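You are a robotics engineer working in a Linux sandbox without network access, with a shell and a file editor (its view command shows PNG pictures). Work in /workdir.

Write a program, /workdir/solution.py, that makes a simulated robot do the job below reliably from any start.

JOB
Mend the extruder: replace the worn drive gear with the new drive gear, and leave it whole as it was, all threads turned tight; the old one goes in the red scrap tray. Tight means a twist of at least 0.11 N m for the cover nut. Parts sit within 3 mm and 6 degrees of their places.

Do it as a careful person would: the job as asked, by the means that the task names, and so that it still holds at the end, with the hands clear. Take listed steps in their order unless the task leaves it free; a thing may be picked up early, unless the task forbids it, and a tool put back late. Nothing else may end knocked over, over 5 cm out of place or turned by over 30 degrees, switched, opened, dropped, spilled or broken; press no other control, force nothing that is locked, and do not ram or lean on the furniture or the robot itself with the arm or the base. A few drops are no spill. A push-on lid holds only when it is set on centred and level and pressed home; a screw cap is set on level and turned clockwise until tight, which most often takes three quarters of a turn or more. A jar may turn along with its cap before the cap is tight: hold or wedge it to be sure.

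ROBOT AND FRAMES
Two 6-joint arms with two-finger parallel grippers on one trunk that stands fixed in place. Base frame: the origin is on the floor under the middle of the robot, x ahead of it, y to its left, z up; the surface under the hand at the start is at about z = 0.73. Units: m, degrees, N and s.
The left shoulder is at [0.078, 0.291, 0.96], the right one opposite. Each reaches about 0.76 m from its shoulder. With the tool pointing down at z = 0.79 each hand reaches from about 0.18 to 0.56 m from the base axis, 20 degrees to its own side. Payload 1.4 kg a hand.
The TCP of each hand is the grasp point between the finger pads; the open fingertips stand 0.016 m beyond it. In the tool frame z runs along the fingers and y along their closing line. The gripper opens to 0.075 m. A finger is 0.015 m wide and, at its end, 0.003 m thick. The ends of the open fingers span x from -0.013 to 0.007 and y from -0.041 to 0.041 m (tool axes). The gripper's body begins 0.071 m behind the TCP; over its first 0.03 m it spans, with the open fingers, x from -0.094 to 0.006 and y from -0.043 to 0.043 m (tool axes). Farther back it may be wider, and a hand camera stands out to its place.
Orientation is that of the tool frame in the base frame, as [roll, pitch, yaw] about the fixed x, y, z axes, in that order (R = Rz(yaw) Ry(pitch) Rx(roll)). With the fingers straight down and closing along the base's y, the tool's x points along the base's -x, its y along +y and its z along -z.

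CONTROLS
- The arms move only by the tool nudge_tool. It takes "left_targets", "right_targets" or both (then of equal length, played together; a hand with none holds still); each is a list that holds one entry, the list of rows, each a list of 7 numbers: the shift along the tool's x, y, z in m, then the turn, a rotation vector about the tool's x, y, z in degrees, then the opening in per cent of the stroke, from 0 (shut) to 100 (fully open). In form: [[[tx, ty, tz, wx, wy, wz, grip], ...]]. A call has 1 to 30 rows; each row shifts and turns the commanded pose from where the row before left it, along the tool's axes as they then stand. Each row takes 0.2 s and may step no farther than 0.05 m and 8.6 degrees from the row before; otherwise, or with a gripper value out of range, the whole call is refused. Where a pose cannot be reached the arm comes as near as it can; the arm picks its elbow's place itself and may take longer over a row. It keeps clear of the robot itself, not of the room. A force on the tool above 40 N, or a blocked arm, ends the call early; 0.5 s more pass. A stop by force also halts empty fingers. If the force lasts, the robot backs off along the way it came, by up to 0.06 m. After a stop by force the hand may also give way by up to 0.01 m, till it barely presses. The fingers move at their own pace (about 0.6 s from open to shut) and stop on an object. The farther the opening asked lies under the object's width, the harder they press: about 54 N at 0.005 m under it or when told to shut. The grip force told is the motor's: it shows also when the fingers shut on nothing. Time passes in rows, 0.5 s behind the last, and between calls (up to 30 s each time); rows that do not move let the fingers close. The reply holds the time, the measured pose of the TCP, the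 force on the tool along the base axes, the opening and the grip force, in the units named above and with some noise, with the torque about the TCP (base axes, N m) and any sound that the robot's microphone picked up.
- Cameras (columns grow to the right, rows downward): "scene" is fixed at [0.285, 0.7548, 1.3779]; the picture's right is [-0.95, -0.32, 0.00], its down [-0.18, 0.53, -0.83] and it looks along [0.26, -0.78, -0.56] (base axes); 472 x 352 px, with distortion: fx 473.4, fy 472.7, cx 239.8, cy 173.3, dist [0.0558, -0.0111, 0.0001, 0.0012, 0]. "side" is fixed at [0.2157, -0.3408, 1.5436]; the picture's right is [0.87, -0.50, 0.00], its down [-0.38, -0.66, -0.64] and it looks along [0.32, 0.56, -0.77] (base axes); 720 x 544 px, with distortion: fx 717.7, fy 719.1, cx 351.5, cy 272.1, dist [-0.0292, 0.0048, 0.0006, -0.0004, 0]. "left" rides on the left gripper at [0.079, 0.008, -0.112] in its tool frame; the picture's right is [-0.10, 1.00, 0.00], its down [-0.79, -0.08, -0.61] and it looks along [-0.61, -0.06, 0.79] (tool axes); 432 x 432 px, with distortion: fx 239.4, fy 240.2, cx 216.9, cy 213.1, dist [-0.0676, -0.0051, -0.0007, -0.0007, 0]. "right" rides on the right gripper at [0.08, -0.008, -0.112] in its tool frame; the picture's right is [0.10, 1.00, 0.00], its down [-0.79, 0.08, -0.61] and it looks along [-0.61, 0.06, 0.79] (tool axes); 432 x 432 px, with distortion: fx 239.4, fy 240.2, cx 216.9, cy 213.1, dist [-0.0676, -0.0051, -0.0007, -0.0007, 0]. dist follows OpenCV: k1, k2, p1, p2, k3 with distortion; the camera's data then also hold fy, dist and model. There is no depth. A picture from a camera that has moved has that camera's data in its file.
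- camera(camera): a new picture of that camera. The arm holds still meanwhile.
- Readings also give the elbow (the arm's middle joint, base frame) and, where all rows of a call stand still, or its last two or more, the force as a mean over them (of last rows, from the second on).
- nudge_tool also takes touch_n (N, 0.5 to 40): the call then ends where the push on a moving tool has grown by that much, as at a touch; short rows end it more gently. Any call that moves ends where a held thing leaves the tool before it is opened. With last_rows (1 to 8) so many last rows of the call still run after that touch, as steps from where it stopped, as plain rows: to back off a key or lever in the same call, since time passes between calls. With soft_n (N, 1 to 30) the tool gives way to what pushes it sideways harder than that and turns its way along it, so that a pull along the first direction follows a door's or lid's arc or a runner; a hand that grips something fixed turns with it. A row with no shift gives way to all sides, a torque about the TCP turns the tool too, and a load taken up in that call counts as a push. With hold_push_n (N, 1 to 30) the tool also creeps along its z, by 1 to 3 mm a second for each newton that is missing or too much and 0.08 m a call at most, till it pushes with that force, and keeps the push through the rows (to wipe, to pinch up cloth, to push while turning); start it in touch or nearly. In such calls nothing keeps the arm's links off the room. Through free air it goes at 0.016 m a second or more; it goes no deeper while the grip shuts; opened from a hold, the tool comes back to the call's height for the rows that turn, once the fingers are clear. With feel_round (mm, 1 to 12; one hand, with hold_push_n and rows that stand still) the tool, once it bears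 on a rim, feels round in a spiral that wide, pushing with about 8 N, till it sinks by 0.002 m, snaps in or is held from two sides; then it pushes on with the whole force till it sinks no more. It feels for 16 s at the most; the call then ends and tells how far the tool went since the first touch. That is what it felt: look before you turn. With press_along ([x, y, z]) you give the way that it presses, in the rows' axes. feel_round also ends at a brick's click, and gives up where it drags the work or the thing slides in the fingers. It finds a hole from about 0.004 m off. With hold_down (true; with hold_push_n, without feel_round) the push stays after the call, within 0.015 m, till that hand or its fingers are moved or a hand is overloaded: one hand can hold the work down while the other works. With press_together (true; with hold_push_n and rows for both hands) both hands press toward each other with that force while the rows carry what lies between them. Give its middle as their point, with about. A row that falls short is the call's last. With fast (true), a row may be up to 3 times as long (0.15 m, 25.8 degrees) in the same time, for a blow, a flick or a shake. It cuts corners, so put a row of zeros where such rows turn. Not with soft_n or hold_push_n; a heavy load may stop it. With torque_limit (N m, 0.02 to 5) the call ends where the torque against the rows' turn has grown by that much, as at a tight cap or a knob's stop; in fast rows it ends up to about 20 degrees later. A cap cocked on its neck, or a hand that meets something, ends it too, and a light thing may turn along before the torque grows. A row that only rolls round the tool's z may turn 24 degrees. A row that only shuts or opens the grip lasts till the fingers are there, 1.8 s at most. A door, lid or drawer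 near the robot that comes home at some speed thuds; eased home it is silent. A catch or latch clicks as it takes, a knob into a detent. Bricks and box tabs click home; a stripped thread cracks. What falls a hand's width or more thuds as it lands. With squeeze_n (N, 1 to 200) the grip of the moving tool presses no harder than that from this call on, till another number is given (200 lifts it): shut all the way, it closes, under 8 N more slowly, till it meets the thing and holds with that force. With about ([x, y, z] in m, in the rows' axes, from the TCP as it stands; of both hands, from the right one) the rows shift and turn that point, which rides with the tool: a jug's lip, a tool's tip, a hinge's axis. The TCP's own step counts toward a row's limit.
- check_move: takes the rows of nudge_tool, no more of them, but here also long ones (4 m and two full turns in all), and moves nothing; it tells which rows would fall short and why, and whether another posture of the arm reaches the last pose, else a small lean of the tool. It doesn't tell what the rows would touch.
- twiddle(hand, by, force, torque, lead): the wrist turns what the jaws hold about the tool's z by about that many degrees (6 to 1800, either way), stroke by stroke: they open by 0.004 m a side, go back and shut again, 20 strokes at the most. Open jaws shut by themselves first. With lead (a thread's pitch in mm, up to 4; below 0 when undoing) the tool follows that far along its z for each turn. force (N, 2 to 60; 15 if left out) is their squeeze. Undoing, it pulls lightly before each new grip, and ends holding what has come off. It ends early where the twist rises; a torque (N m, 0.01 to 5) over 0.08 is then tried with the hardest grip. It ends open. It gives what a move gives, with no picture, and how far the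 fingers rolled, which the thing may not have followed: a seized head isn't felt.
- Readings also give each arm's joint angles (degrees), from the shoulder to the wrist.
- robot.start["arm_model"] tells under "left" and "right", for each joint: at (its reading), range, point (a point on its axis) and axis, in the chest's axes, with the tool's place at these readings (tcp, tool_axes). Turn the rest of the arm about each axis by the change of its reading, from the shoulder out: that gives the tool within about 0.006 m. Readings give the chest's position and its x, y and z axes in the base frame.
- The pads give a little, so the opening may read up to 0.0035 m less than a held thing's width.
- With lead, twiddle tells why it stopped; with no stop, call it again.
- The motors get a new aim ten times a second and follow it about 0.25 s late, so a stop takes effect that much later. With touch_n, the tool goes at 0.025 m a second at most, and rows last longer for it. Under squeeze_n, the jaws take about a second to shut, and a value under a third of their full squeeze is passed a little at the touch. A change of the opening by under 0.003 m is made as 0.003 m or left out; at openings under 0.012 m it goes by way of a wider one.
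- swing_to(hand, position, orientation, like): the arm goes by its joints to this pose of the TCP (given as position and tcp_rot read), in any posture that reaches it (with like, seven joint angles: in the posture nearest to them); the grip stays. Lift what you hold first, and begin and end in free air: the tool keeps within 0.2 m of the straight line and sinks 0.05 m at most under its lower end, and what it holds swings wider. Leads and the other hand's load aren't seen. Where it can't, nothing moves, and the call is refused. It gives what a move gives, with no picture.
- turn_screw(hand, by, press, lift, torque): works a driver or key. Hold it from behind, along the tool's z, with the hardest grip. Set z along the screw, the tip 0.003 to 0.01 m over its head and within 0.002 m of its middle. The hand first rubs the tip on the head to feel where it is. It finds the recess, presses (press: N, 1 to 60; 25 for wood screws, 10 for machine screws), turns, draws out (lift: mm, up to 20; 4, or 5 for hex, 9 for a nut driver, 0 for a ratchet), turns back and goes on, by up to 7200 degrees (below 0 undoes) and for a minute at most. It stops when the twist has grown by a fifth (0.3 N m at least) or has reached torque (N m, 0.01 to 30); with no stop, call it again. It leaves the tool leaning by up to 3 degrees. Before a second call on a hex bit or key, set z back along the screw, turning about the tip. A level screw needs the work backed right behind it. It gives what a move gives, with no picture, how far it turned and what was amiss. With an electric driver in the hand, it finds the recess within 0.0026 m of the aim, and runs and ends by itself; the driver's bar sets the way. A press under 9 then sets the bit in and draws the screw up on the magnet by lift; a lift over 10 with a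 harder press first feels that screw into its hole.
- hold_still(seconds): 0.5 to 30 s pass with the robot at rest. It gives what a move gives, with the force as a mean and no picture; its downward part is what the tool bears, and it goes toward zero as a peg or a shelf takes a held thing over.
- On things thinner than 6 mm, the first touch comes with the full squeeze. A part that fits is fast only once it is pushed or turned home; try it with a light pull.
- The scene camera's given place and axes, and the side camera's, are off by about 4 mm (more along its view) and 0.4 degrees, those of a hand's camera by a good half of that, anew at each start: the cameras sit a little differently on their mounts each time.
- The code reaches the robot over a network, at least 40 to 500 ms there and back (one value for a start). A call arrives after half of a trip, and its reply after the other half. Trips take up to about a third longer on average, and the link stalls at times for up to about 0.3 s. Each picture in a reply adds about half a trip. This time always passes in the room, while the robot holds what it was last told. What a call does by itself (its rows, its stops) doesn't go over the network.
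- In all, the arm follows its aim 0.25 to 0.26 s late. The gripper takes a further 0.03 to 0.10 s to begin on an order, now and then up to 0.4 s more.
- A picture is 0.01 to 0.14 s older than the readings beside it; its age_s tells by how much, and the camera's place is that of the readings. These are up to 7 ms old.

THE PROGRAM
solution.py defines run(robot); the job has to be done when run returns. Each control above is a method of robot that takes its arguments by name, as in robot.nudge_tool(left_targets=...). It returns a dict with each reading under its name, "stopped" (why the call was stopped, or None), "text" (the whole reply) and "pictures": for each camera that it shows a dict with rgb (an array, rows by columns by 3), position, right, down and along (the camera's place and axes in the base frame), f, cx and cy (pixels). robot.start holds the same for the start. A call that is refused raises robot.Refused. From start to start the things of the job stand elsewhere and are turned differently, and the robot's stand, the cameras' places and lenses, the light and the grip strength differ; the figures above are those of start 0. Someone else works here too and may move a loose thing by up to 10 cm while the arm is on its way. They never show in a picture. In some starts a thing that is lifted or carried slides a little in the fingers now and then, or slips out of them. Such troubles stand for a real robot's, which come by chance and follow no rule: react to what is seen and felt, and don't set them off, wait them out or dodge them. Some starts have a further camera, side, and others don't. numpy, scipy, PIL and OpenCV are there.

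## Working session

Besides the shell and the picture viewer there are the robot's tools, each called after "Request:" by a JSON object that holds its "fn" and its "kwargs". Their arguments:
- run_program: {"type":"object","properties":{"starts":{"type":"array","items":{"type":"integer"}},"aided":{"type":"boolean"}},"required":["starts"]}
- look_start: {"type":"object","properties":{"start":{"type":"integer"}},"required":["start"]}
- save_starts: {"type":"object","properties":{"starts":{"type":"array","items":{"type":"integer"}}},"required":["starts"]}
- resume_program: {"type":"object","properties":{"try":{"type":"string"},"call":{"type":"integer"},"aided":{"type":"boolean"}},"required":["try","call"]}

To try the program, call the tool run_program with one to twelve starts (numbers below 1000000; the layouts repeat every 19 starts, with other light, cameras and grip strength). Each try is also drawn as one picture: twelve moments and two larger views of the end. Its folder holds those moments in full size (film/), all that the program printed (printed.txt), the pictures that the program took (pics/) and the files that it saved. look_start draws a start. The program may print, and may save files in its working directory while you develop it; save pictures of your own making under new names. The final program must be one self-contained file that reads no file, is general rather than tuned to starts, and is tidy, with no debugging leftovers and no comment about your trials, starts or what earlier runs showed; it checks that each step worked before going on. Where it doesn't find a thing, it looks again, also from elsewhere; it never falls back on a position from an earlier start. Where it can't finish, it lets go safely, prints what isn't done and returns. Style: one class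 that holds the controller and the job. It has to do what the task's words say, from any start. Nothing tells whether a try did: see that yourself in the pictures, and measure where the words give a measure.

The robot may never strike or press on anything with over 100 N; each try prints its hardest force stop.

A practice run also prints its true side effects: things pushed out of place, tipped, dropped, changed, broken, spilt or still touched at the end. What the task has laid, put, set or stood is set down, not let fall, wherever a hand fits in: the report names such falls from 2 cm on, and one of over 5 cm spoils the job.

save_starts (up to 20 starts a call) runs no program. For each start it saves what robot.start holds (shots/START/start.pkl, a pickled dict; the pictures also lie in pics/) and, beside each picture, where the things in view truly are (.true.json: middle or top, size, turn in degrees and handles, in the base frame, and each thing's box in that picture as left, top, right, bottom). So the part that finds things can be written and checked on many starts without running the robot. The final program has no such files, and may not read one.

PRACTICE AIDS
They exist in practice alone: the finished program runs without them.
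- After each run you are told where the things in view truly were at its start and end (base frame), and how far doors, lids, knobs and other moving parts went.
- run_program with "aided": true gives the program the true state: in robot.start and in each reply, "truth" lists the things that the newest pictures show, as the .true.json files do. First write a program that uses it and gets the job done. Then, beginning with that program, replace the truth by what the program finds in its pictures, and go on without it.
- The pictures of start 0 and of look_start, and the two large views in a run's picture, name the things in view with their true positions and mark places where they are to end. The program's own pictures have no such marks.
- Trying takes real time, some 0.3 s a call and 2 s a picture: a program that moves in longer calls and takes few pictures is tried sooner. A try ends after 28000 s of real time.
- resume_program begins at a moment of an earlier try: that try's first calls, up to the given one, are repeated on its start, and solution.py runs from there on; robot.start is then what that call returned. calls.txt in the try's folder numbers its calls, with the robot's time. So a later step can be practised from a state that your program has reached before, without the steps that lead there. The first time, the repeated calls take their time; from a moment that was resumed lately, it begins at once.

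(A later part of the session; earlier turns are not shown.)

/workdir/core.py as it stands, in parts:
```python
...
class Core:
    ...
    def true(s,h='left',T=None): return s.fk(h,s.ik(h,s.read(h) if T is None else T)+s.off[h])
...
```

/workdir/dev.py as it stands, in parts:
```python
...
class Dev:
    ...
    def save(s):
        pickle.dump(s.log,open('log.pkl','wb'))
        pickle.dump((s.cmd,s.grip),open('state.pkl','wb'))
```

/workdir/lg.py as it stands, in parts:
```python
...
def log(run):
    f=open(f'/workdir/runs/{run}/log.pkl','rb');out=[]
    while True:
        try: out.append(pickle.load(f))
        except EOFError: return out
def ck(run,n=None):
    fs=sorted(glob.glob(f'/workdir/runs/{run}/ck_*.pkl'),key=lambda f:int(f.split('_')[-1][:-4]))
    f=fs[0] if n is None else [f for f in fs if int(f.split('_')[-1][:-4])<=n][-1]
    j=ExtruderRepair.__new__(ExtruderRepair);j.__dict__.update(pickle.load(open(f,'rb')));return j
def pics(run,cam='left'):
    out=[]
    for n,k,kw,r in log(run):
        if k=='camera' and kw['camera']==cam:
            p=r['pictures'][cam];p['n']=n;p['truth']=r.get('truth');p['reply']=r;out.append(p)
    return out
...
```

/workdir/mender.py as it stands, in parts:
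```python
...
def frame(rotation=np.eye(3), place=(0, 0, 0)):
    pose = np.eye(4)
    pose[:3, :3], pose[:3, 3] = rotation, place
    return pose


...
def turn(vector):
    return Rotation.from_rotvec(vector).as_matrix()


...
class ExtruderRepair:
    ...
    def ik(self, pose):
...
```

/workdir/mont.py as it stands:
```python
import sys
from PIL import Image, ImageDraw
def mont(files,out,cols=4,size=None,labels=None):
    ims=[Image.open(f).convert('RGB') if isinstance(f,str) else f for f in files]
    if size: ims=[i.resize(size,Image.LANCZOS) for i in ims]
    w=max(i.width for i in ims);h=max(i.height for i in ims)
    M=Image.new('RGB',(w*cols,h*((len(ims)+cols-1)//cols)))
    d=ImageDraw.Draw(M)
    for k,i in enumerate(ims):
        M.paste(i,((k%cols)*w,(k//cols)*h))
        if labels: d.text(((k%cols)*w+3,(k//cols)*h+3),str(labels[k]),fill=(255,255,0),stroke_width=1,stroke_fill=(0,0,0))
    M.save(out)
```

```bash
cd /workdir; cat > t14.py <<'E'
from lg import *
import sys
def aims(run,n0):
    L=log(run);j=ck(run,n0);aim=j.aim['left'];out=[]
    for n,k,kw,r in L:
        if k=='nudge_tool' and n>j._n and 'left_targets' in kw:
            rows=np.array(kw['left_targets'][0]);seq=[]
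            for row in rows:
                aim=aim@frame(turn(np.radians(row[3:6])),row[:3]*1e3);seq.append(aim)
            j.last=r
            if r['stopped'] or 'out of reach' in r['text']: aim=j.read()
            out.append((n,rows,seq,j.read(),r))
    return j,out
if __name__=='__main__':
  for run,n0 in (('026_start0',13),('028_start0',135)):
    j,out=aims(run,n0)
    for n,rows,seq,read,r in out:
        if len(rows)<3: continue
        qc=np.array([j.ik(s) for s in seq[-3:]]);d=np.diff(qc,axis=0)
        if d[0,1]*d[1,1]>=0: continue
        q=j.ik(read)
        print(n,len(rows),np.degrees(q).round(0),np.degrees(q-qc[-1]),(read-seq[-1])[:3,3].round(1),np.array(r['left_ft_force']),'w%.0f'%(r['left_width']*1e3))
E
python3 t14.py
```

```text
14 22 [ 19.  49.  62.  55.  78. -34.] [-0.04  0.2  -0.08  0.22 -0.04 -0.1 ] [-0.7  0.5 -1.3] [0.  0.1 0. ] w43
16 13 [ 19.  51.  64.  52.  78. -34.] [-0.04  0.08  0.02  0.08 -0.01 -0.14] [-0.4  0.5 -0.8] [ 0.   0.  -0.7] w43
20 15 [ 19.  51.  61.  55.  79. -34.] [ 0.02  0.42 -0.21  0.33  0.02 -0.05] [-1.2  0.4 -2.6] [-0.5  0.8  0. ] w29
22 29 [ 40.  38. 106.  20.  90.   1.] [ 0.06  0.04 -0.02  0.12  0.    0.15] [-0.6 -0.1 -0.2] [ 0.7  0.8 -0.2] w29
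24 14 [ 40.  40. 107.  17.  90.   1.] [-0.08 -0.36  0.05  0.08 -0.09 -0.04] [ 0.7 -0.2  2.2] [-1.7  0.5  0.4] w29
26 28 [16. 44. 72. 46. 91.  2.] [ 0.02 -0.06 -0.12  0.21 -0.04 -0.14] [-0.2 -0.1  0.9] [1.  0.4 0.3] w36
28 14 [16. 45. 77. 41. 91.  2.] [-0.   -0.06  0.13 -0.04  0.08 -0.08] [-0.3  0.4 -0.1] [-0.3  0.9  0.6] w36
46 12 [16. 44. 73. 45. 91.  2.] [-0.02  0.07  0.02  0.24 -0.08 -0.1 ] [-1.2  0.4 -0.8] [ 0.1  0.1 -0.3] w21
48 28 [ 19.  25. 127.  12.  89.   1.] [-0.01 -0.04  0.05  0.2  -0.11 -0.11] [-1.1  0.2 -0. ] [-0.2  0.5 -1. ] w21
50 13 [ 19.  28. 128.   8.  89.   1.] [-0.01 -0.02  0.09 -0.04 -0.02 -0.12] [-0.4  0.2 -0.2] [-0.8 -0.1 -0.5] w21
51 9 [ 20.  28. 128.   8.  90.   1.] [ 0.03 -0.66 -0.06  0.65  0.12  0.02] [0.2 0.1 3.4] [-0.7  0.2  2.7] w21
53 28 [24. 50. 61. 51. 90. -0.] [-0.01 -0.14  0.38 -0.31 -0.01 -0.05] [-0.2  0.2 -0.5] [ 3.3 -1.8  0. ] w37
55 13 [24. 51. 66. 46. 89. -0.] [-0.02 -0.02  0.31 -0.15  0.13  0.08] [-0.6  0.8 -1.2] [ 0.7 -0.6 -0.2] w37
74 12 [24. 51. 62. 49. 89. -1.] [-0.02  0.15 -0.09  0.23 -0.01  0.03] [-0.7  0.4 -1. ] [-0.8  0.3 -0.9] w21
76 28 [ 31.  31. 118.  15.  91.   1.] [-0.    0.11  0.14 -0.1  -0.01  0.12] [-0.9  0.4 -1.1] [ 0.1 -0.3 -0.2] w21
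78 13 [ 31.  33. 119.  12.  91.   1.] [ 0.03  0.01  0.1  -0.   -0.01  0.01] [-0.7  0.2 -0.4] [-0.9  0.  -0.1] w21
79 9 [ 31.  33. 119.  12.  91.   1.] [ 0.09 -0.59 -0.15  0.64  0.06 -0.12] [ 0.3 -0.6  3.7] [0.2 0.6 1.7] w21
81 28 [ 18.  56.  51.  69.  71. -70.] [ 0.02  0.19 -0.65  0.52  0.11 -0.19] [0.5 0.1 1.3] [-0.8  0.1  0. ] w57
83 14 [ 18.  55.  59.  61.  70. -70.] [ 0.02 -0.05  0.24 -0.12 -0.    0.09] [-0.7  0.  -0.7] [ 0.5 -1.2  0.8] w57
85 12 [ 18.  55.  60.  60.  71. -70.] [-0.03 -0.05  0.2  -0.12  0.15  0.1 ] [-0.2  0.8 -0.5] [-1.3 -0.3 -0.2] w57
87 12 [ 18.  55.  60.  60.  70. -70.] [-0.03  0.02  0.08  0.11  0.06 -0.02] [-0.7  0.7 -0.6] [ 0.1  0.5 -0.4] w57
91 19 [ 18.  54.  55.  65.  71. -70.] [ 0.    0.17 -0.04  0.17  0.14 -0.  ] [-0.7  0.6 -1.3] [ 0.1  0.  -0.1] w43
92 28 [-1. 42. 96. 24. 91.  1.] [ 0.05  0.08 -0.1   0.19  0.04  0.06] [-0.4 -0.3 -0.3] [-0.6 -0.1 -0.5] w43
94 14 [-1. 44. 97. 21. 91.  1.] [-0.04 -0.16  0.04 -0.09 -0.05 -0.13] [0.7 0.2 1.1] [-0.4 -0.3  0.8] w43
95 10 [-1. 44. 97. 21. 91.  1.] [-0.01 -0.59 -0.03  0.2  -0.07 -0.2 ] [1.4 0.1 4.3] [ 0.7 -0.1  3.1] w43
97 27 [ 19.  48.  65.  51.  82. -24.] [ 0.05  0.06 -0.4   0.29  0.11  0.02] [ 0.6 -0.3  1.3] [-0.5  0.2  0.4] w75
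99 23 [ 18.  57.  54.  66.  71. -70.] [-0.01  0.08  0.39 -0.04 -0.1  -0.21] [-1.7  0.4 -2.3] [ 0.7 -0.8 -0.7] w28
101 13 [ 18.  56.  60.  59.  72. -69.] [-0.    0.18  0.02 -0.01  0.01  0.09] [-0.6  0.2 -1.6] [-1.6  0.4  0.5] w28
103 12 [ 18.  56.  60.  59.  71. -70.] [ 0.01 -0.01  0.16 -0.09  0.06  0.04] [-0.4  0.2 -0.6] [ 1.  -0.7  1.3] w28
107 26 [ 18.  54.  52.  69.  71. -70.] [ 0.03 -0.15 -0.15  0.07 -0.06  0.06] [ 0.4 -0.5  1.9] [-1.   0.9 -0.5] w13
108 28 [ 34.  67.  40.  52. 116.  45.] [ 0.05  0.28 -0.16  0.39 -0.11 -0.02] [-1.7  0.2 -2.3] [-0.7  1.1 -1. ] w13
110 24 [ 33.  73.  34.  49. 106.  30.] [ 0.16 -0.23  1.66 -0.99  0.21 -0.02] [-2.6  0.4 -5.6] [ 6.  -3.6 -1.3] w13
112 13 [ 33.  68.  48.  36. 109.  29.] [-0.01 -0.27  0.33 -0.15  0.04 -0.02] [-0.1  0.3  1. ] [-0.1 -0.3  0.5] w13
113 15 [ 34.  69.  48.  34. 109.  29.] [ 0.05 -0.44 -0.61  0.38  0.19 -0.13] [ 2.6 -1.6  7.4] [ 1.  -0.8  0.9] w13
115 29 [38. 57. 62. 43. 90.  1.] [ 0.01 -0.07 -0.29  0.2  -0.04 -0.  ] [ 0.6 -0.7  1.9] [ 0.6 -0.4 -0.1] w34
117 14 [39. 63. 57. 42. 91.  3.] [-0.02  0.02  0.2  -0.11 -0.06  0.12] [-0.6  0.3 -1. ] [ 2.6 -1.7 -0.8] w34
119 12 [39. 63. 58. 42. 91.  2.] [ 0.13  0.03 -0.19  0.19  0.05 -0.01] [-0.6 -0.9  0.5] [-1.8  1.   1. ] w34
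123 26 [ 18.  56.  46.  74.  71. -70.] [ 0.08  0.16 -0.29  0.2  -0.03 -0.02] [-0.1 -0.7 -0. ] [-1.1  1.2 -1.4] w14
125 13 [ 19.  54.  53.  68.  73. -69.] [ 0.03  0.13 -0.25  0.13  0.01 -0.01] [ 0.3 -0.3  0. ] [ 0.5  0.5 -0.4] w14
127 12 [ 19.  54.  54.  67.  73. -69.] [ 0.04  0.29 -0.49  0.45  0.2  -0.  ] [-0.1  0.3 -0.3] [ 0.1  0.6 -0.4] w14
129 12 [ 19.  54.  54.  67.  73. -69.] [ 0.05  0.07  0.05 -0.02 -0.05 -0.  ] [-0.4 -0.5 -0.8] [-4.9  2.  -0.7] w14
131 17 [ 19.  54.  56.  64.  73. -69.] [-0.05  0.13 -0.25  0.22 -0.15 -0.09] [ 0.1 -0.1  0.1] [-0.7 -1.3  0.7] w14
133 24 [ 19.  56.  60.  59.  73. -69.] [ 0.13 -0.29 -0.48 -0.02 -0.08 -0.12] [ 2.8 -2.4  4.5] [ 1.3 -0.7  2.4] w14
136 29 [ -4.  50.  77.  57.  70. -92.] [ 0.07 -0.09  0.33 -0.2   0.13  0.09] [-1.  -0.2 -0.7] [-0.4 -0.6 -0.3] w62
138 14 [ -4.  52.  78.  53.  70. -92.] [ 0.02 -0.55 -0.37  0.59  0.11  0.01] [1.7 0.3 5.5] [-1.5  0.   2.4] w62
140 12 [ -3.  52.  78.  53.  70. -92.] [-0.05 -0.93 -0.73  0.98  0.3   0.16] [3.5 1.5 9.7] [-1.1  0.8  2.6] w62
142 12 [ -4.  52.  78.  52.  70. -92.] [-0.14 -1.5  -0.6   0.97  0.25  0.06] [ 4.9  2.2 13.4] [-1.3 -0.5  5.5] w61
144 12 [ -3.  52.  78.  52.  70. -92.] [-0.23 -1.92 -0.74  1.12  0.16  0.  ] [ 6.7  2.6 16.9] [-1.4  1.3  6.2] w61
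146 12 [ -3.  52.  78.  52.  70. -92.] [-0.24 -2.33 -0.9   1.36  0.29  0.01] [ 8.3  3.2 20.6] [-2.7 -0.3  6.7] w61
136 29 [-1. 41. 95. 27. 90.  1.] [-0.05  0.02  0.03 -0.05 -0.01 -0.05] [-0.   0.4 -0.3] [ 0.2 -0.8 -0.4] w62
138 14 [-1. 44. 96. 22. 90.  1.] [ 0.    0.02  0.16 -0.15  0.07  0.24] [-0.5 -0.  -0.7] [-0.7 -0.1  0.5] w62
142 27 [ 18.  56.  48.  73.  71. -70.] [ 0.06 -0.11  0.06 -0.04  0.17 -0.02] [ 0.1 -0.1  0.6] [ 2.3 -0.6 -0.1] w43
144 13 [ 18.  54.  56.  65.  73. -69.] [ 0.06  0.1   0.45 -0.38  0.03 -0.04] [-0.8 -0.2 -2.8] [ 0.6 -0.9 -0.4] w43
146 12 [ 18.  54.  55.  66.  73. -69.] [-0.01  0.31 -0.43  0.49 -0.04 -0.2 ] [-0.5  0.2 -0.7] [-0.2 -0.3  0.7] w43
148 12 [ 18.  54.  55.  66.  72. -69.] [ 0.06  0.01  0.21 -0.02  0.05 -0.1 ] [-0.9 -0.1 -1.1] [-1.3  1.1  0.3] w43
150 12 [ 18.  54.  55.  66.  72. -69.] [0.08 0.   0.09 0.08 0.   0.02] [-1.  -0.4 -0.5] [-1.3  0.8 -0.3] w43
152 18 [ 18.  55.  56.  64.  72. -69.] [-0.02  0.18  0.12  0.12  0.02 -0.12] [-1.3  0.7 -2.1] [-0.2  0.5 -0.1] w43
154 14 [ 18.  54.  60.  60.  71. -69.] [ 0.08 -0.13 -0.42  0.18 -0.07 -0.08] [ 1.4 -1.4  2.9] [-0.9 -0.1  0.8] w43
157 29 [ 20.  22. 128.  12.  90.   1.] [-0.08  0.06 -0.07  0.28 -0.17 -0.2 ] [-0.8  0.4 -0.2] [ 0.1 -0.2  0.1] w41
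159 14 [ 20.  27. 130.   5.  91.   1.] [ 0.07  0.05  0.04 -0.06  0.11 -0.  ] [-0.3  0.  -0.4] [ 0.6 -0.5  0. ] w41
163 27 [16. 44. 71. 47. 91.  2.] [-0.02 -0.03 -0.03  0.17  0.1  -0.06] [-0.3  0.6  0.3] [-0.9  0.2 -0.4] w21
165 13 [16. 45. 75. 43. 90.  2.] [-0.03 -0.04  0.12  0.01 -0.17 -0.08] [-0.6 -0.  -0.2] [ 0.3 -0.9  0.3] w21
167 12 [16. 45. 74. 44. 91.  3.] [-0.04  0.05 -0.27  0.23 -0.18 -0.13] [ 0.3 -0.2  0.7] [ 0.9  0.3 -0.1] w21
169 12 [16. 45. 75. 44. 91.  3.] [ 0.01  0.16 -0.14  0.22 -0.16 -0.07] [-0.6 -0.3 -0.7] [-0.3 -0.1  0.1] w21
171 12 [16. 44. 74. 43. 91.  3.] [-0.02  0.05 -0.28  0.31 -0.06  0.03] [ 0.1 -0.   0.7] [-0.6  0.7 -0.2] w21
173 14 [16. 45. 76. 42. 91.  3.] [ 0.04 -1.01 -0.11 -0.09 -0.16  0.25] [ 2.9 -1.9  8.6] [ 2.9 -0.6  2.1] w21
179 10 [16. 44. 76. 41. 91.  2.] [ 0.07  0.64  0.13 -0.35  0.06 -0.11] [-0.7 -0.2 -5.5] [ 0.  -1.4 -2.7] w21
181 8 [16. 44. 77. 41. 91.  2.] [ 0.07 -0.02 -0.01  0.25  0.14 -0.21] [-0.9  0.2  0. ] [ 0.7 -0.1  0.3] w21
203 27 [ 31.  28. 120.  15.  91.   2.] [ 0.04  0.47 -0.25 -0.51  0.51  0.63] [ 2.5 -0.7 -1.5] [ 0.2 -0.3  0.6] w41
205 14 [ 31.  32. 121.   9.  91.   1.] [ 0.02  0.55 -0.41 -0.33  0.61  0.73] [ 2.7 -0.4 -1.7] [-0.5  1.3  0.3] w41
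209 27 [24. 50. 60. 52. 90. -0.] [-0.1   0.06  0.03 -0.48  0.56  0.54] [ 2.5  1.2 -0.4] [-1.   0.7 -0.3] w21
211 13 [23. 52. 60. 51. 89. -1.] [-0.11  0.18 -0.14 -0.29  0.47  0.34] [ 2.2  1.3 -0.8] [ 0.1 -0.5  0.1] w21
213 12 [23. 52. 61. 50. 88. -2.] [-0.12  0.14 -0.28 -0.19  0.46  0.54] [2.5 1.1 0.2] [-1.5  0.  -0.5] w21
215 12 [23. 53. 59. 52. 87. -2.] [-0.09  0.09 -0.49 -0.18  0.48  0.49] [3.4 0.5 1.6] [-0.4 -0.2  0.5] w21
217 12 [23. 52. 62. 49. 88. -2.] [-0.09  0.61 -0.18 -0.53  0.55  0.28] [ 2.5  1.3 -4.1] [-1.   0.4 -1.4] w21
219 9 [23. 54. 59. 52. 88. -2.] [-0.05 -0.34 -0.5  -0.68  0.76  0.35] [ 6.6 -0.2  5.4] [0.4 0.  1.1] w21
221 27 [23. 54. 58. 52. 87. -2.] [-0.01 -0.59 -0.48 -0.74  0.93  0.4 ] [ 7.3 -0.3  7.3] [-0.5  0.   1.4] w21
223 10 [23. 55. 56. 54. 87. -1.] [-0.14  0.57  0.29 -0.85  0.38  0.35] [ 1.8  1.5 -6. ] [ 2.9 -1.4 -1.2] w21
224 12 [23. 54. 56. 54. 87. -1.] [-0.09 -0.1   0.25 -0.64  0.41  0.5 ] [ 2.3  0.8 -0.2] [ 0.1  0.5 -0.3] w21
226 12 [23. 58. 50. 60. 88.  1.] [-0.1   0.01 -0.25 -0.23  0.49  0.56] [2.7 0.9 1.1] [ 0.1  0.  -0.6] w21
228 12 [23. 55. 57. 54. 89.  1.] [-0.1   0.43  0.26 -0.5   0.31  0.7 ] [ 0.5  1.1 -4.7] [-1.5  1.6 -0.1] w21
230 12 [24. 56. 52. 58. 90.  0.] [-0.09  0.13 -0.4  -0.1   0.38  0.56] [2.4 0.6 0.8] [-0.9  1.1 -0.1] w21
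232 17 [24. 58. 51. 59. 90.  1.] [-0.03 -0.18 -1.36  0.6  -0.05  0.55] [ 3.7 -2.   7.6] [ 0.3 -1.   1.5] w21
234 27 [25. 62. 43. 64. 92.  1.] [-0.03 -0.69 -0.46 -0.47 -0.1   0.34] [ 5.  -2.6  7.8] [-1.  -0.2  1.6] w21
240 10 [25. 55. 57. 52. 93.  1.] [-0.15  0.67  0.06 -0.79  0.19  0.63] [ 2.1  0.6 -5.6] [-1.   0.6 -0.7] w22
242 8 [25. 54. 57. 52. 94.  1.] [-0.16  0.22 -0.5   0.11  0.38  0.61] [2.2 1.3 0.5] [1.  0.4 0.3] w22
264 27 [ 40.  35. 107.  21.  90.   1.] [ 0.    0.33 -0.56 -0.25  0.62  0.45] [ 3.9 -1.4  0.2] [-0.8 -0.3 -0.1] w48
```

```bash
cd /workdir; cat > t15.py <<'E'
from lg import *
P={p['n']:p for p in pics('026_start0')};Q={p['n']:p for p in pics('028_start0')}
print(list(P),list(Q))
def crop(p,c=(216,200),h=(60,60),z=3.3,g=.8):
    im=Image.fromarray((255*(p['rgb']/255.)**g).astype(np.uint8)).crop([c[0]-h[0],c[1]-h[1],c[0]+h[0],c[1]+h[1]]);return im.resize((int(im.width*z),int(im.height*z)),Image.BICUBIC).rotate(180)
ims=[crop(P[116],(216,230)),crop(P[118]),crop(P[122]),crop(P[102]),crop(Q[158],(216,230)),crop(Q[204],(216,230)),crop(Q[208]),crop(P[23]),crop(Q[137],(216,230))]
W=Image.new('RGB',(3*396,3*396))
for k,im in enumerate(ims): W.paste(im,(k%3*396,k//3*396))
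W.save('pics/a.png')
E
python3 t15.py; python3 - <<'E'
import json,glob
for s in range(19):
    T=json.load(open(sorted(glob.glob(f'/workdir/shots/{s}/pics/*scene*.true.json'))[0]))
    T=T if isinstance(T,list) else T.get('things',T)
    print(s,[(t['name'][:9],t.get('centre'),t.get('yaw'),t.get('tilt')) for t in T if t['name'] in('new drive gear','scrap tray','extruder body')])
E
```

```text
[3, 5, 7, 9, 11, 13, 15, 17, 19, 21, 23, 27, 29, 45, 47, 49, 54, 56, 73, 75, 77, 82, 84, 86, 88, 90, 93, 98, 100, 102, 104, 106, 109, 111, 116, 118, 120, 122, 124, 126, 128, 130, 132, 134, 137, 139, 141, 143, 145] [137, 139, 141, 143, 145, 147, 149, 151, 153, 155, 158, 160, 162, 164, 166, 168, 170, 172, 174, 178, 180, 204, 206, 208, 210, 212, 214, 216, 218, 220, 222, 225, 227, 229, 231, 233, 235, 239, 241, 265]
0 [('new drive', [0.47, -0.035, 0.747], -105.0, 0), ('extruder ', [0.525, 0.13, 0.78], -90.0, 0), ('scrap tra', [0.577, -0.01, 0.75], 153.0, 0)]
1 [('new drive', [0.443, -0.023, 0.747], 61.0, 0), ('extruder ', [0.525, 0.18, 0.78], -90.0, 0), ('scrap tra', [0.548, 0.059, 0.75], 156.0, 0)]
2 [('new drive', [0.468, 0.091, 0.747], -175.0, 0), ('extruder ', [0.525, 0.18, 0.78], -90.0, 0), ('scrap tra', [0.546, 0.044, 0.75], -175.0, 0)]
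3 [('new drive', [0.462, 0.046, 0.747], 175.0, 0), ('extruder ', [0.525, 0.08, 0.78], -90.0, 0), ('scrap tra', [0.559, -0.099, 0.75], 21.0, 0)]
4 [('new drive', [0.396, 0.028, 0.737], -93.0, 90), ('extruder ', [0.525, 0.08, 0.78], -90.0, 0), ('scrap tra', [0.595, -0.041, 0.75], -101.0, 0)]
5 [('new drive', [0.425, 0.019, 0.747], -55.0, 0), ('extruder ', [0.525, 0.18, 0.78], -90.0, 0), ('scrap tra', [0.575, -0.02, 0.75], -90.0, 0)]
6 [('new drive', [0.395, 0.014, 0.737], 88.0, 90), ('extruder ', [0.525, 0.08, 0.78], -90.0, 0), ('scrap tra', [0.575, -0.12, 0.75], -90.0, 0)]
7 [('new drive', [0.455, 0.189, 0.747], -66.0, 0), ('extruder ', [0.525, 0.13, 0.78], -90.0, 0), ('scrap tra', [0.572, 0.005, 0.75], -117.0, 0)]
8 [('new drive', [0.46, 0.022, 0.747], -28.0, 0), ('scrap tra', [0.573, -0.078, 0.75], -132.0, 0), ('extruder ', [0.525, 0.08, 0.78], -90.0, 0)]
9 [('new drive', [0.442, 0.116, 0.747], -62.0, 0), ('extruder ', [0.525, 0.08, 0.78], -90.0, 0), ('scrap tra', [0.566, -0.066, 0.75], -105.0, 0)]
10 [('new drive', [0.442, 0.021, 0.747], 6.0, 0), ('extruder ', [0.525, 0.13, 0.78], -90.0, 0), ('scrap tra', [0.567, -0.039, 0.75], -170.0, 0)]
11 [('new drive', [0.524, 0.016, 0.747], -32.0, 0), ('extruder ', [0.525, 0.13, 0.78], -90.0, 0), ('scrap tra', [0.575, -0.07, 0.75], -90.0, 0)]
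12 [('new drive', [0.401, -0.012, 0.737], -90.0, 90), ('extruder ', [0.525, 0.08, 0.78], -90.0, 0), ('scrap tra', [0.575, -0.12, 0.75], -90.0, 0)]
13 [('new drive', [0.426, 0.114, 0.747], 77.0, 0), ('extruder ', [0.525, 0.08, 0.78], -90.0, 0), ('scrap tra', [0.554, -0.097, 0.75], -166.0, 0)]
14 [('new drive', [0.52, 0.204, 0.747], 34.0, 0), ('extruder ', [0.525, 0.08, 0.78], -90.0, 0), ('scrap tra', [0.551, -0.104, 0.75], -32.0, 0)]
15 [('new drive', [0.438, 0.077, 0.747], 162.0, 0), ('extruder ', [0.525, 0.08, 0.78], -90.0, 0), ('scrap tra', [0.57, -0.067, 0.75], 121.0, 0)]
16 [('new drive', [0.437, -0.138, 0.747], -118.0, 0), ('extruder ', [0.525, 0.08, 0.78], -90.0, 0), ('scrap tra', [0.575, -0.12, 0.75], -90.0, 0)]
17 [('new drive', [0.426, 0.0, 0.747], -109.0, 0), ('extruder ', [0.525, 0.08, 0.78], -90.0, 0), ('scrap tra', [0.575, -0.12, 0.75], -90.0, 0)]
18 [('new drive', [0.441, -0.117, 0.747], 177.0, 0), ('extruder ', [0.525, 0.08, 0.78], -90.0, 0), ('scrap tra', [0.543, -0.065, 0.75], -121.0, 0)]
```

View /workdir/pics/a.png

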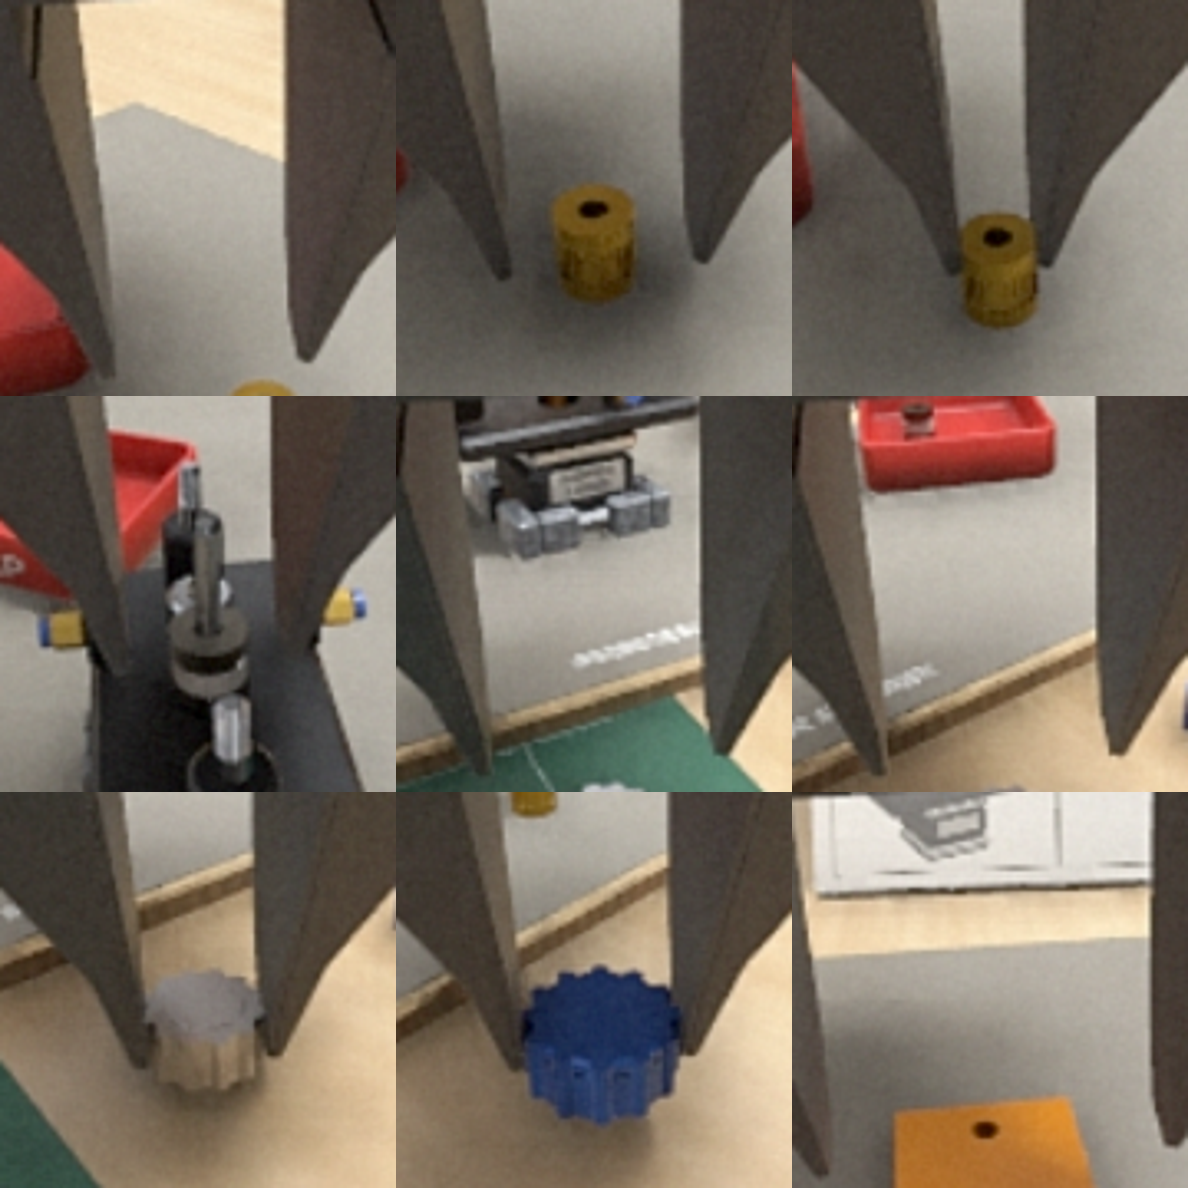

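```bash
cd /workdir; cat > t16.py <<'E'
from t14 import *
for run,n0 in (('025_start1',13),('026_start2',13)):
    j,out=aims(run,n0);R=[]
    for n,rows,seq,read,r in out:
        if len(rows)<3: continue
        qc=np.array([j.ik(s) for s in seq[-3:]]);d=np.diff(qc,axis=0)
        if d[0,1]*d[1,1]>=0: continue
        q=j.ik(read)
        print(n,len(rows),np.degrees(q).round(0),np.degrees(q-qc[-1]),(read-seq[-1])[:3,3].round(1),np.array(r['left_ft_force']),'w%.0f'%(r['left_width']*1e3))
E
python3 t16.py
```

```text
14 22 [ 14.  45.  70.  52.  77. -44.] [-0.04 -0.04  0.35 -0.23 -0.1  -0.01] [-0.7  0.2 -1.2] [-0.3  0.6 -0.3] w43
16 14 [ 13.  47.  71.  49.  77. -44.] [-0.03 -0.04  0.03  0.11  0.07 -0.12] [-0.4  0.6  0.1] [-0.1 -0.2 -0.2] w43
20 15 [ 14.  46.  69.  52.  77. -44.] [ 0.08  0.25  0.11  0.07  0.13 -0.05] [-1.3  0.1 -2.5] [ 0.6 -0.1  0.1] w29
22 9 [ 14.  46.  68.  52.  77. -44.] [ 0.01  0.02  0.07 -0.09 -0.03 -0.03] [-0.  -0.1 -0.5] [-0.3  1.   0. ] w29
23 27 [ -6.  38. 103.  22.  89.  -4.] [-0.04  0.05  0.    0.15 -0.18 -0.18] [-0.8 -0.2 -0.4] [-0.4 -0.9  0.3] w29
25 13 [ -6.  40. 104.  20.  90.  -4.] [-0.   -0.03 -0.09  0.09 -0.03 -0.18] [0.3 0.1 0.5] [ 1.1 -0.8  0.2] w29
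26 9 [ -6.  40. 104.  19.  90.  -4.] [-0.02 -0.55 -0.15  0.59 -0.06  0.09] [ 0.5 -0.   4.1] [0.5 0.1 3.9] w29
28 29 [  9.  51.  59.  70.  71. -90.] [ 0.07  0.04 -0.01 -0.02  0.15  0.02] [-0.  -0.1 -0.3] [ 0.3  0.3 -0.2] w36
30 14 [  8.  51.  64.  64.  69. -92.] [-0.03  0.   -0.04  0.14  0.03 -0.13] [-0.3  0.4  0.1] [-0.2 -0.3 -0.2] w36
32 12 [  8.  51.  65.  63.  69. -91.] [-0.03 -0.05  0.26 -0.12  0.03 -0.03] [-0.6  0.4 -0.8] [-0.1  0.  -0.8] w36
51 12 [ 13.  51.  61.  67. 110.  83.] [-0.01  0.15  0.08 -0.03  0.04 -0.01] [-0.5  0.4 -1.5] [-0.8 -0.6 -0.3] w21
53 30 [ 12.  23. 132.   7.  90.  -4.] [-0.03  0.03  0.09 -0.02 -0.07  0.07] [-0.7  0.1 -0.5] [ 1.4 -0.6 -0.1] w21
56 14 [ 12.  26. 132.   4.  90.  -4.] [-0.09 -0.21 -0.07  0.33  0.03 -0.14] [0.  0.7 1.1] [-1.  -0.3  2.4] w21
57 10 [ 12.  26. 132.   4.  90.  -4.] [-0.04 -1.01 -0.12  0.97 -0.   -0.18] [0.6 0.2 5. ] [-0.5 -0.3  5.9] w21
59 30 [ 17.  58.  46.  77.  71. -92.] [ 0.06  0.18  0.4  -0.19  0.04  0.  ] [-1.3 -0.  -3.2] [ 0.4  0.4 -0.2] w37
61 13 [ 17.  59.  49.  72.  70. -93.] [ 0.06 -0.21  0.43 -0.16  0.04 -0.08] [-0.9 -0.1 -0.1] [ 0.8 -0.2  0.6] w37
80 12 [ 21.  59.  46.  76. 109.  81.] [ 0.12 -0.09  0.36 -0.33  0.   -0.06] [-0.3 -0.9 -0.8] [ 3.7 -0.9  0.2] w21
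82 28 [ 6. 43. 93. 27. 96. 11.] [-0.02 -0.06  0.24 -0.13 -0.05 -0.11] [-0.8  0.2 -0.5] [-0.2  0.  -0.4] w21
84 14 [ 6. 44. 94. 25. 97. 11.] [ 0.01 -0.15 -0.06  0.16  0.06  0.03] [0.3 0.1 1.3] [ 0.3 -0.2  1.5] w21
85 10 [ 6. 44. 94. 24. 97. 11.] [ 0.04 -0.61 -0.21  0.68  0.16 -0.04] [0.7 0.1 5. ] [0.1 0.  3.8] w21
87 29 [ 13.  51.  60.  65.  71. -80.] [-0.01 -0.19  0.32 -0.32 -0.02 -0.07] [ 0.3 -0.   0.2] [-1.6  0.2 -0.3] w57
89 14 [ 13.  51.  66.  58.  70. -81.] [-0.04  0.01  0.34 -0.28  0.23  0.05] [-0.4  1.1 -1.6] [-1.8 -0.4  0. ] w57
91 12 [ 13.  51.  67.  57.  70. -81.] [ 0.01 -0.14  0.33 -0.24  0.12  0.02] [-0.4  0.4 -0.3] [-0.7 -0.4 -0.4] w57
95 19 [ 13.  50.  63.  63.  70. -81.] [-0.09  0.15 -0.01  0.02  0.21  0.05] [-0.   1.4 -1.2] [-1.3 -0.7 -0.3] w43
96 30 [ 35.  31. 117.  36. 111.  90.] [-0.13 -0.36  0.37  0.12 -0.24 -0.05] [-1.7  1.2  0.8] [-1.   1.5  0.2] w37
14 22 [ 14.  42.  74.  48.  77. -43.] [ 0.1  -0.16  0.28 -0.07  0.08 -0.12] [-1.  -0.3 -0.1] [-0.2  0.1  0.4] w43
16 14 [ 14.  45.  75.  45.  77. -43.] [ 0.11 -0.11 -0.06  0.06  0.11 -0.09] [ 0.2 -0.6  1.1] [-0.1  0.9  0.2] w43
18 12 [ 14.  45.  75.  45.  77. -43.] [ 0.06  0.2  -0.45  0.52  0.21 -0.18] [0.  0.2 0.3] [ 0.3 -0.1 -0.6] w43
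22 15 [ 13.  44.  74.  47.  77. -43.] [ 0.04  0.04  0.34 -0.09  0.18 -0.13] [-1.3  0.6 -2. ] [ 0.2 -0.5 -0.5] w29
24 9 [ 14.  44.  74.  48.  77. -43.] [0.1  0.14 0.13 0.04 0.18 0.12] [-1.2 -0.1 -1.8] [ 0.5 -0.5 -0.1] w29
25 27 [ -6.  36. 106.  18.  88.  -4.] [ 0.04  0.4  -0.4   0.39 -0.12 -0.1 ] [-0.1 -0.6 -1.4] [ 0.5  0.  -0.2] w29
27 13 [ -6.  38. 107.  15.  89.  -4.] [ 0.03 -0.07 -0.06  0.05 -0.1  -0.14] [ 0.5 -0.3  0.6] [ 0.1  1.3 -0.2] w29
28 10 [ -7.  38. 107.  15.  89.  -4.] [-0.07 -0.63 -0.13  0.59 -0.14 -0.22] [0.7 0.3 4.4] [-0.8  0.2  1.3] w29
30 26 [11. 38. 82. 39. 90. -3.] [-0.06  0.09  0.23 -0.21  0.02 -0.06] [-0.4  0.7 -1.7] [-0.7  1.   0.4] w36
32 13 [11. 39. 86. 33. 90. -3.] [ 0.02  0.17  0.43 -0.22  0.03  0.04] [-1.9  0.3 -3.2] [ 1.  -0.8  0.3] w36
34 12 [11. 39. 84. 35. 92. -2.] [ 0.05 -0.05  0.09  0.02  0.13  0.08] [-0.5  0.  -0. ] [-0.2 -0.2  0.3] w36
36 12 [11. 40. 84. 35. 91. -3.] [ 0.14  0.11 -0.21  0.    0.28  0.17] [ 0.8 -0.6  0.2] [0.1 0.2 0.4] w36
38 12 [11. 40. 85. 34. 90. -4.] [ 0.13  0.22 -0.12  0.08  0.3   0.04] [-0.2 -0.2 -1.2] [ 0.4 -0.2 -0.4] w36
56 12 [11. 38. 84. 37. 91. -3.] [-0.12  0.06  0.58 -0.31  0.03 -0.07] [-1.8  1.5 -3.1] [-0.8 -0.1  0.3] w21
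58 28 [ 12.  20. 135.   5.  89.  -4.] [-0.19  0.03  0.14 -0.21 -0.18 -0.24] [-0.2  0.8 -0.5] [-1.1  0.8  0.5] w21
60 14 [ 12.  23. 135.   1.  90.  -3.] [-0.1  -0.27 -0.19  0.31 -0.06 -0.07] [1.2 0.2 1.8] [0.4 0.  3.1] w21
61 10 [ 12.  23. 135.   1.  90.  -3.] [ 0.03 -1.06 -0.25  1.04  0.01 -0.13] [ 1.3 -0.3  5.5] [-1.5 -0.3  7.3] w21
63 28 [19. 43. 74. 42. 90. -4.] [ 0.03 -0.07  0.11 -0.15  0.07  0.13] [ 0.1 -0.2  0.1] [-0.4  0.2 -0.2] w37
65 14 [19. 44. 78. 37. 90. -5.] [-0.07 -0.04 -0.07  0.1  -0.2  -0.25] [0.1 0.2 0.6] [0.  0.3 0.3] w37
83 12 [20. 43. 76. 40. 91. -4.] [0.14 0.11 0.04 0.22 0.07 0.01] [-1.6 -0.5 -1.3] [ 3.4 -1.1 -0.5] w21
85 26 [ 5. 42. 95. 24. 95. 11.] [-0.06  0.15  0.1  -0.2  -0.06 -0.15] [-0.3  0.4 -1.4] [ 0.7 -0.7  0.5] w21
87 13 [ 5. 43. 96. 22. 95. 11.] [ 0.06 -0.38  0.11 -0.03  0.11 -0.05] [ 0.7 -0.1  2.4] [ 0.7 -0.8  2.4] w21
89 29 [ 13.  49.  65.  61.  71. -80.] [-0.05  0.14  0.17 -0.16  0.11  0.08] [-0.3  0.8 -1.9] [-0.8  0.3 -0.2] w57
91 13 [ 13.  50.  68.  56.  71. -81.] [ 0.1   0.22  0.07 -0.04  0.17 -0.12] [-0.7 -0.1 -2.1] [-3.4  0.4 -0.7] w57
95 19 [ 13.  49.  65.  60.  71. -81.] [-0.03  0.56  0.97 -1.45  0.05 -0.01] [ 0.4  0.4 -8.6] [-2.7  0.2 -0.3] w37
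```

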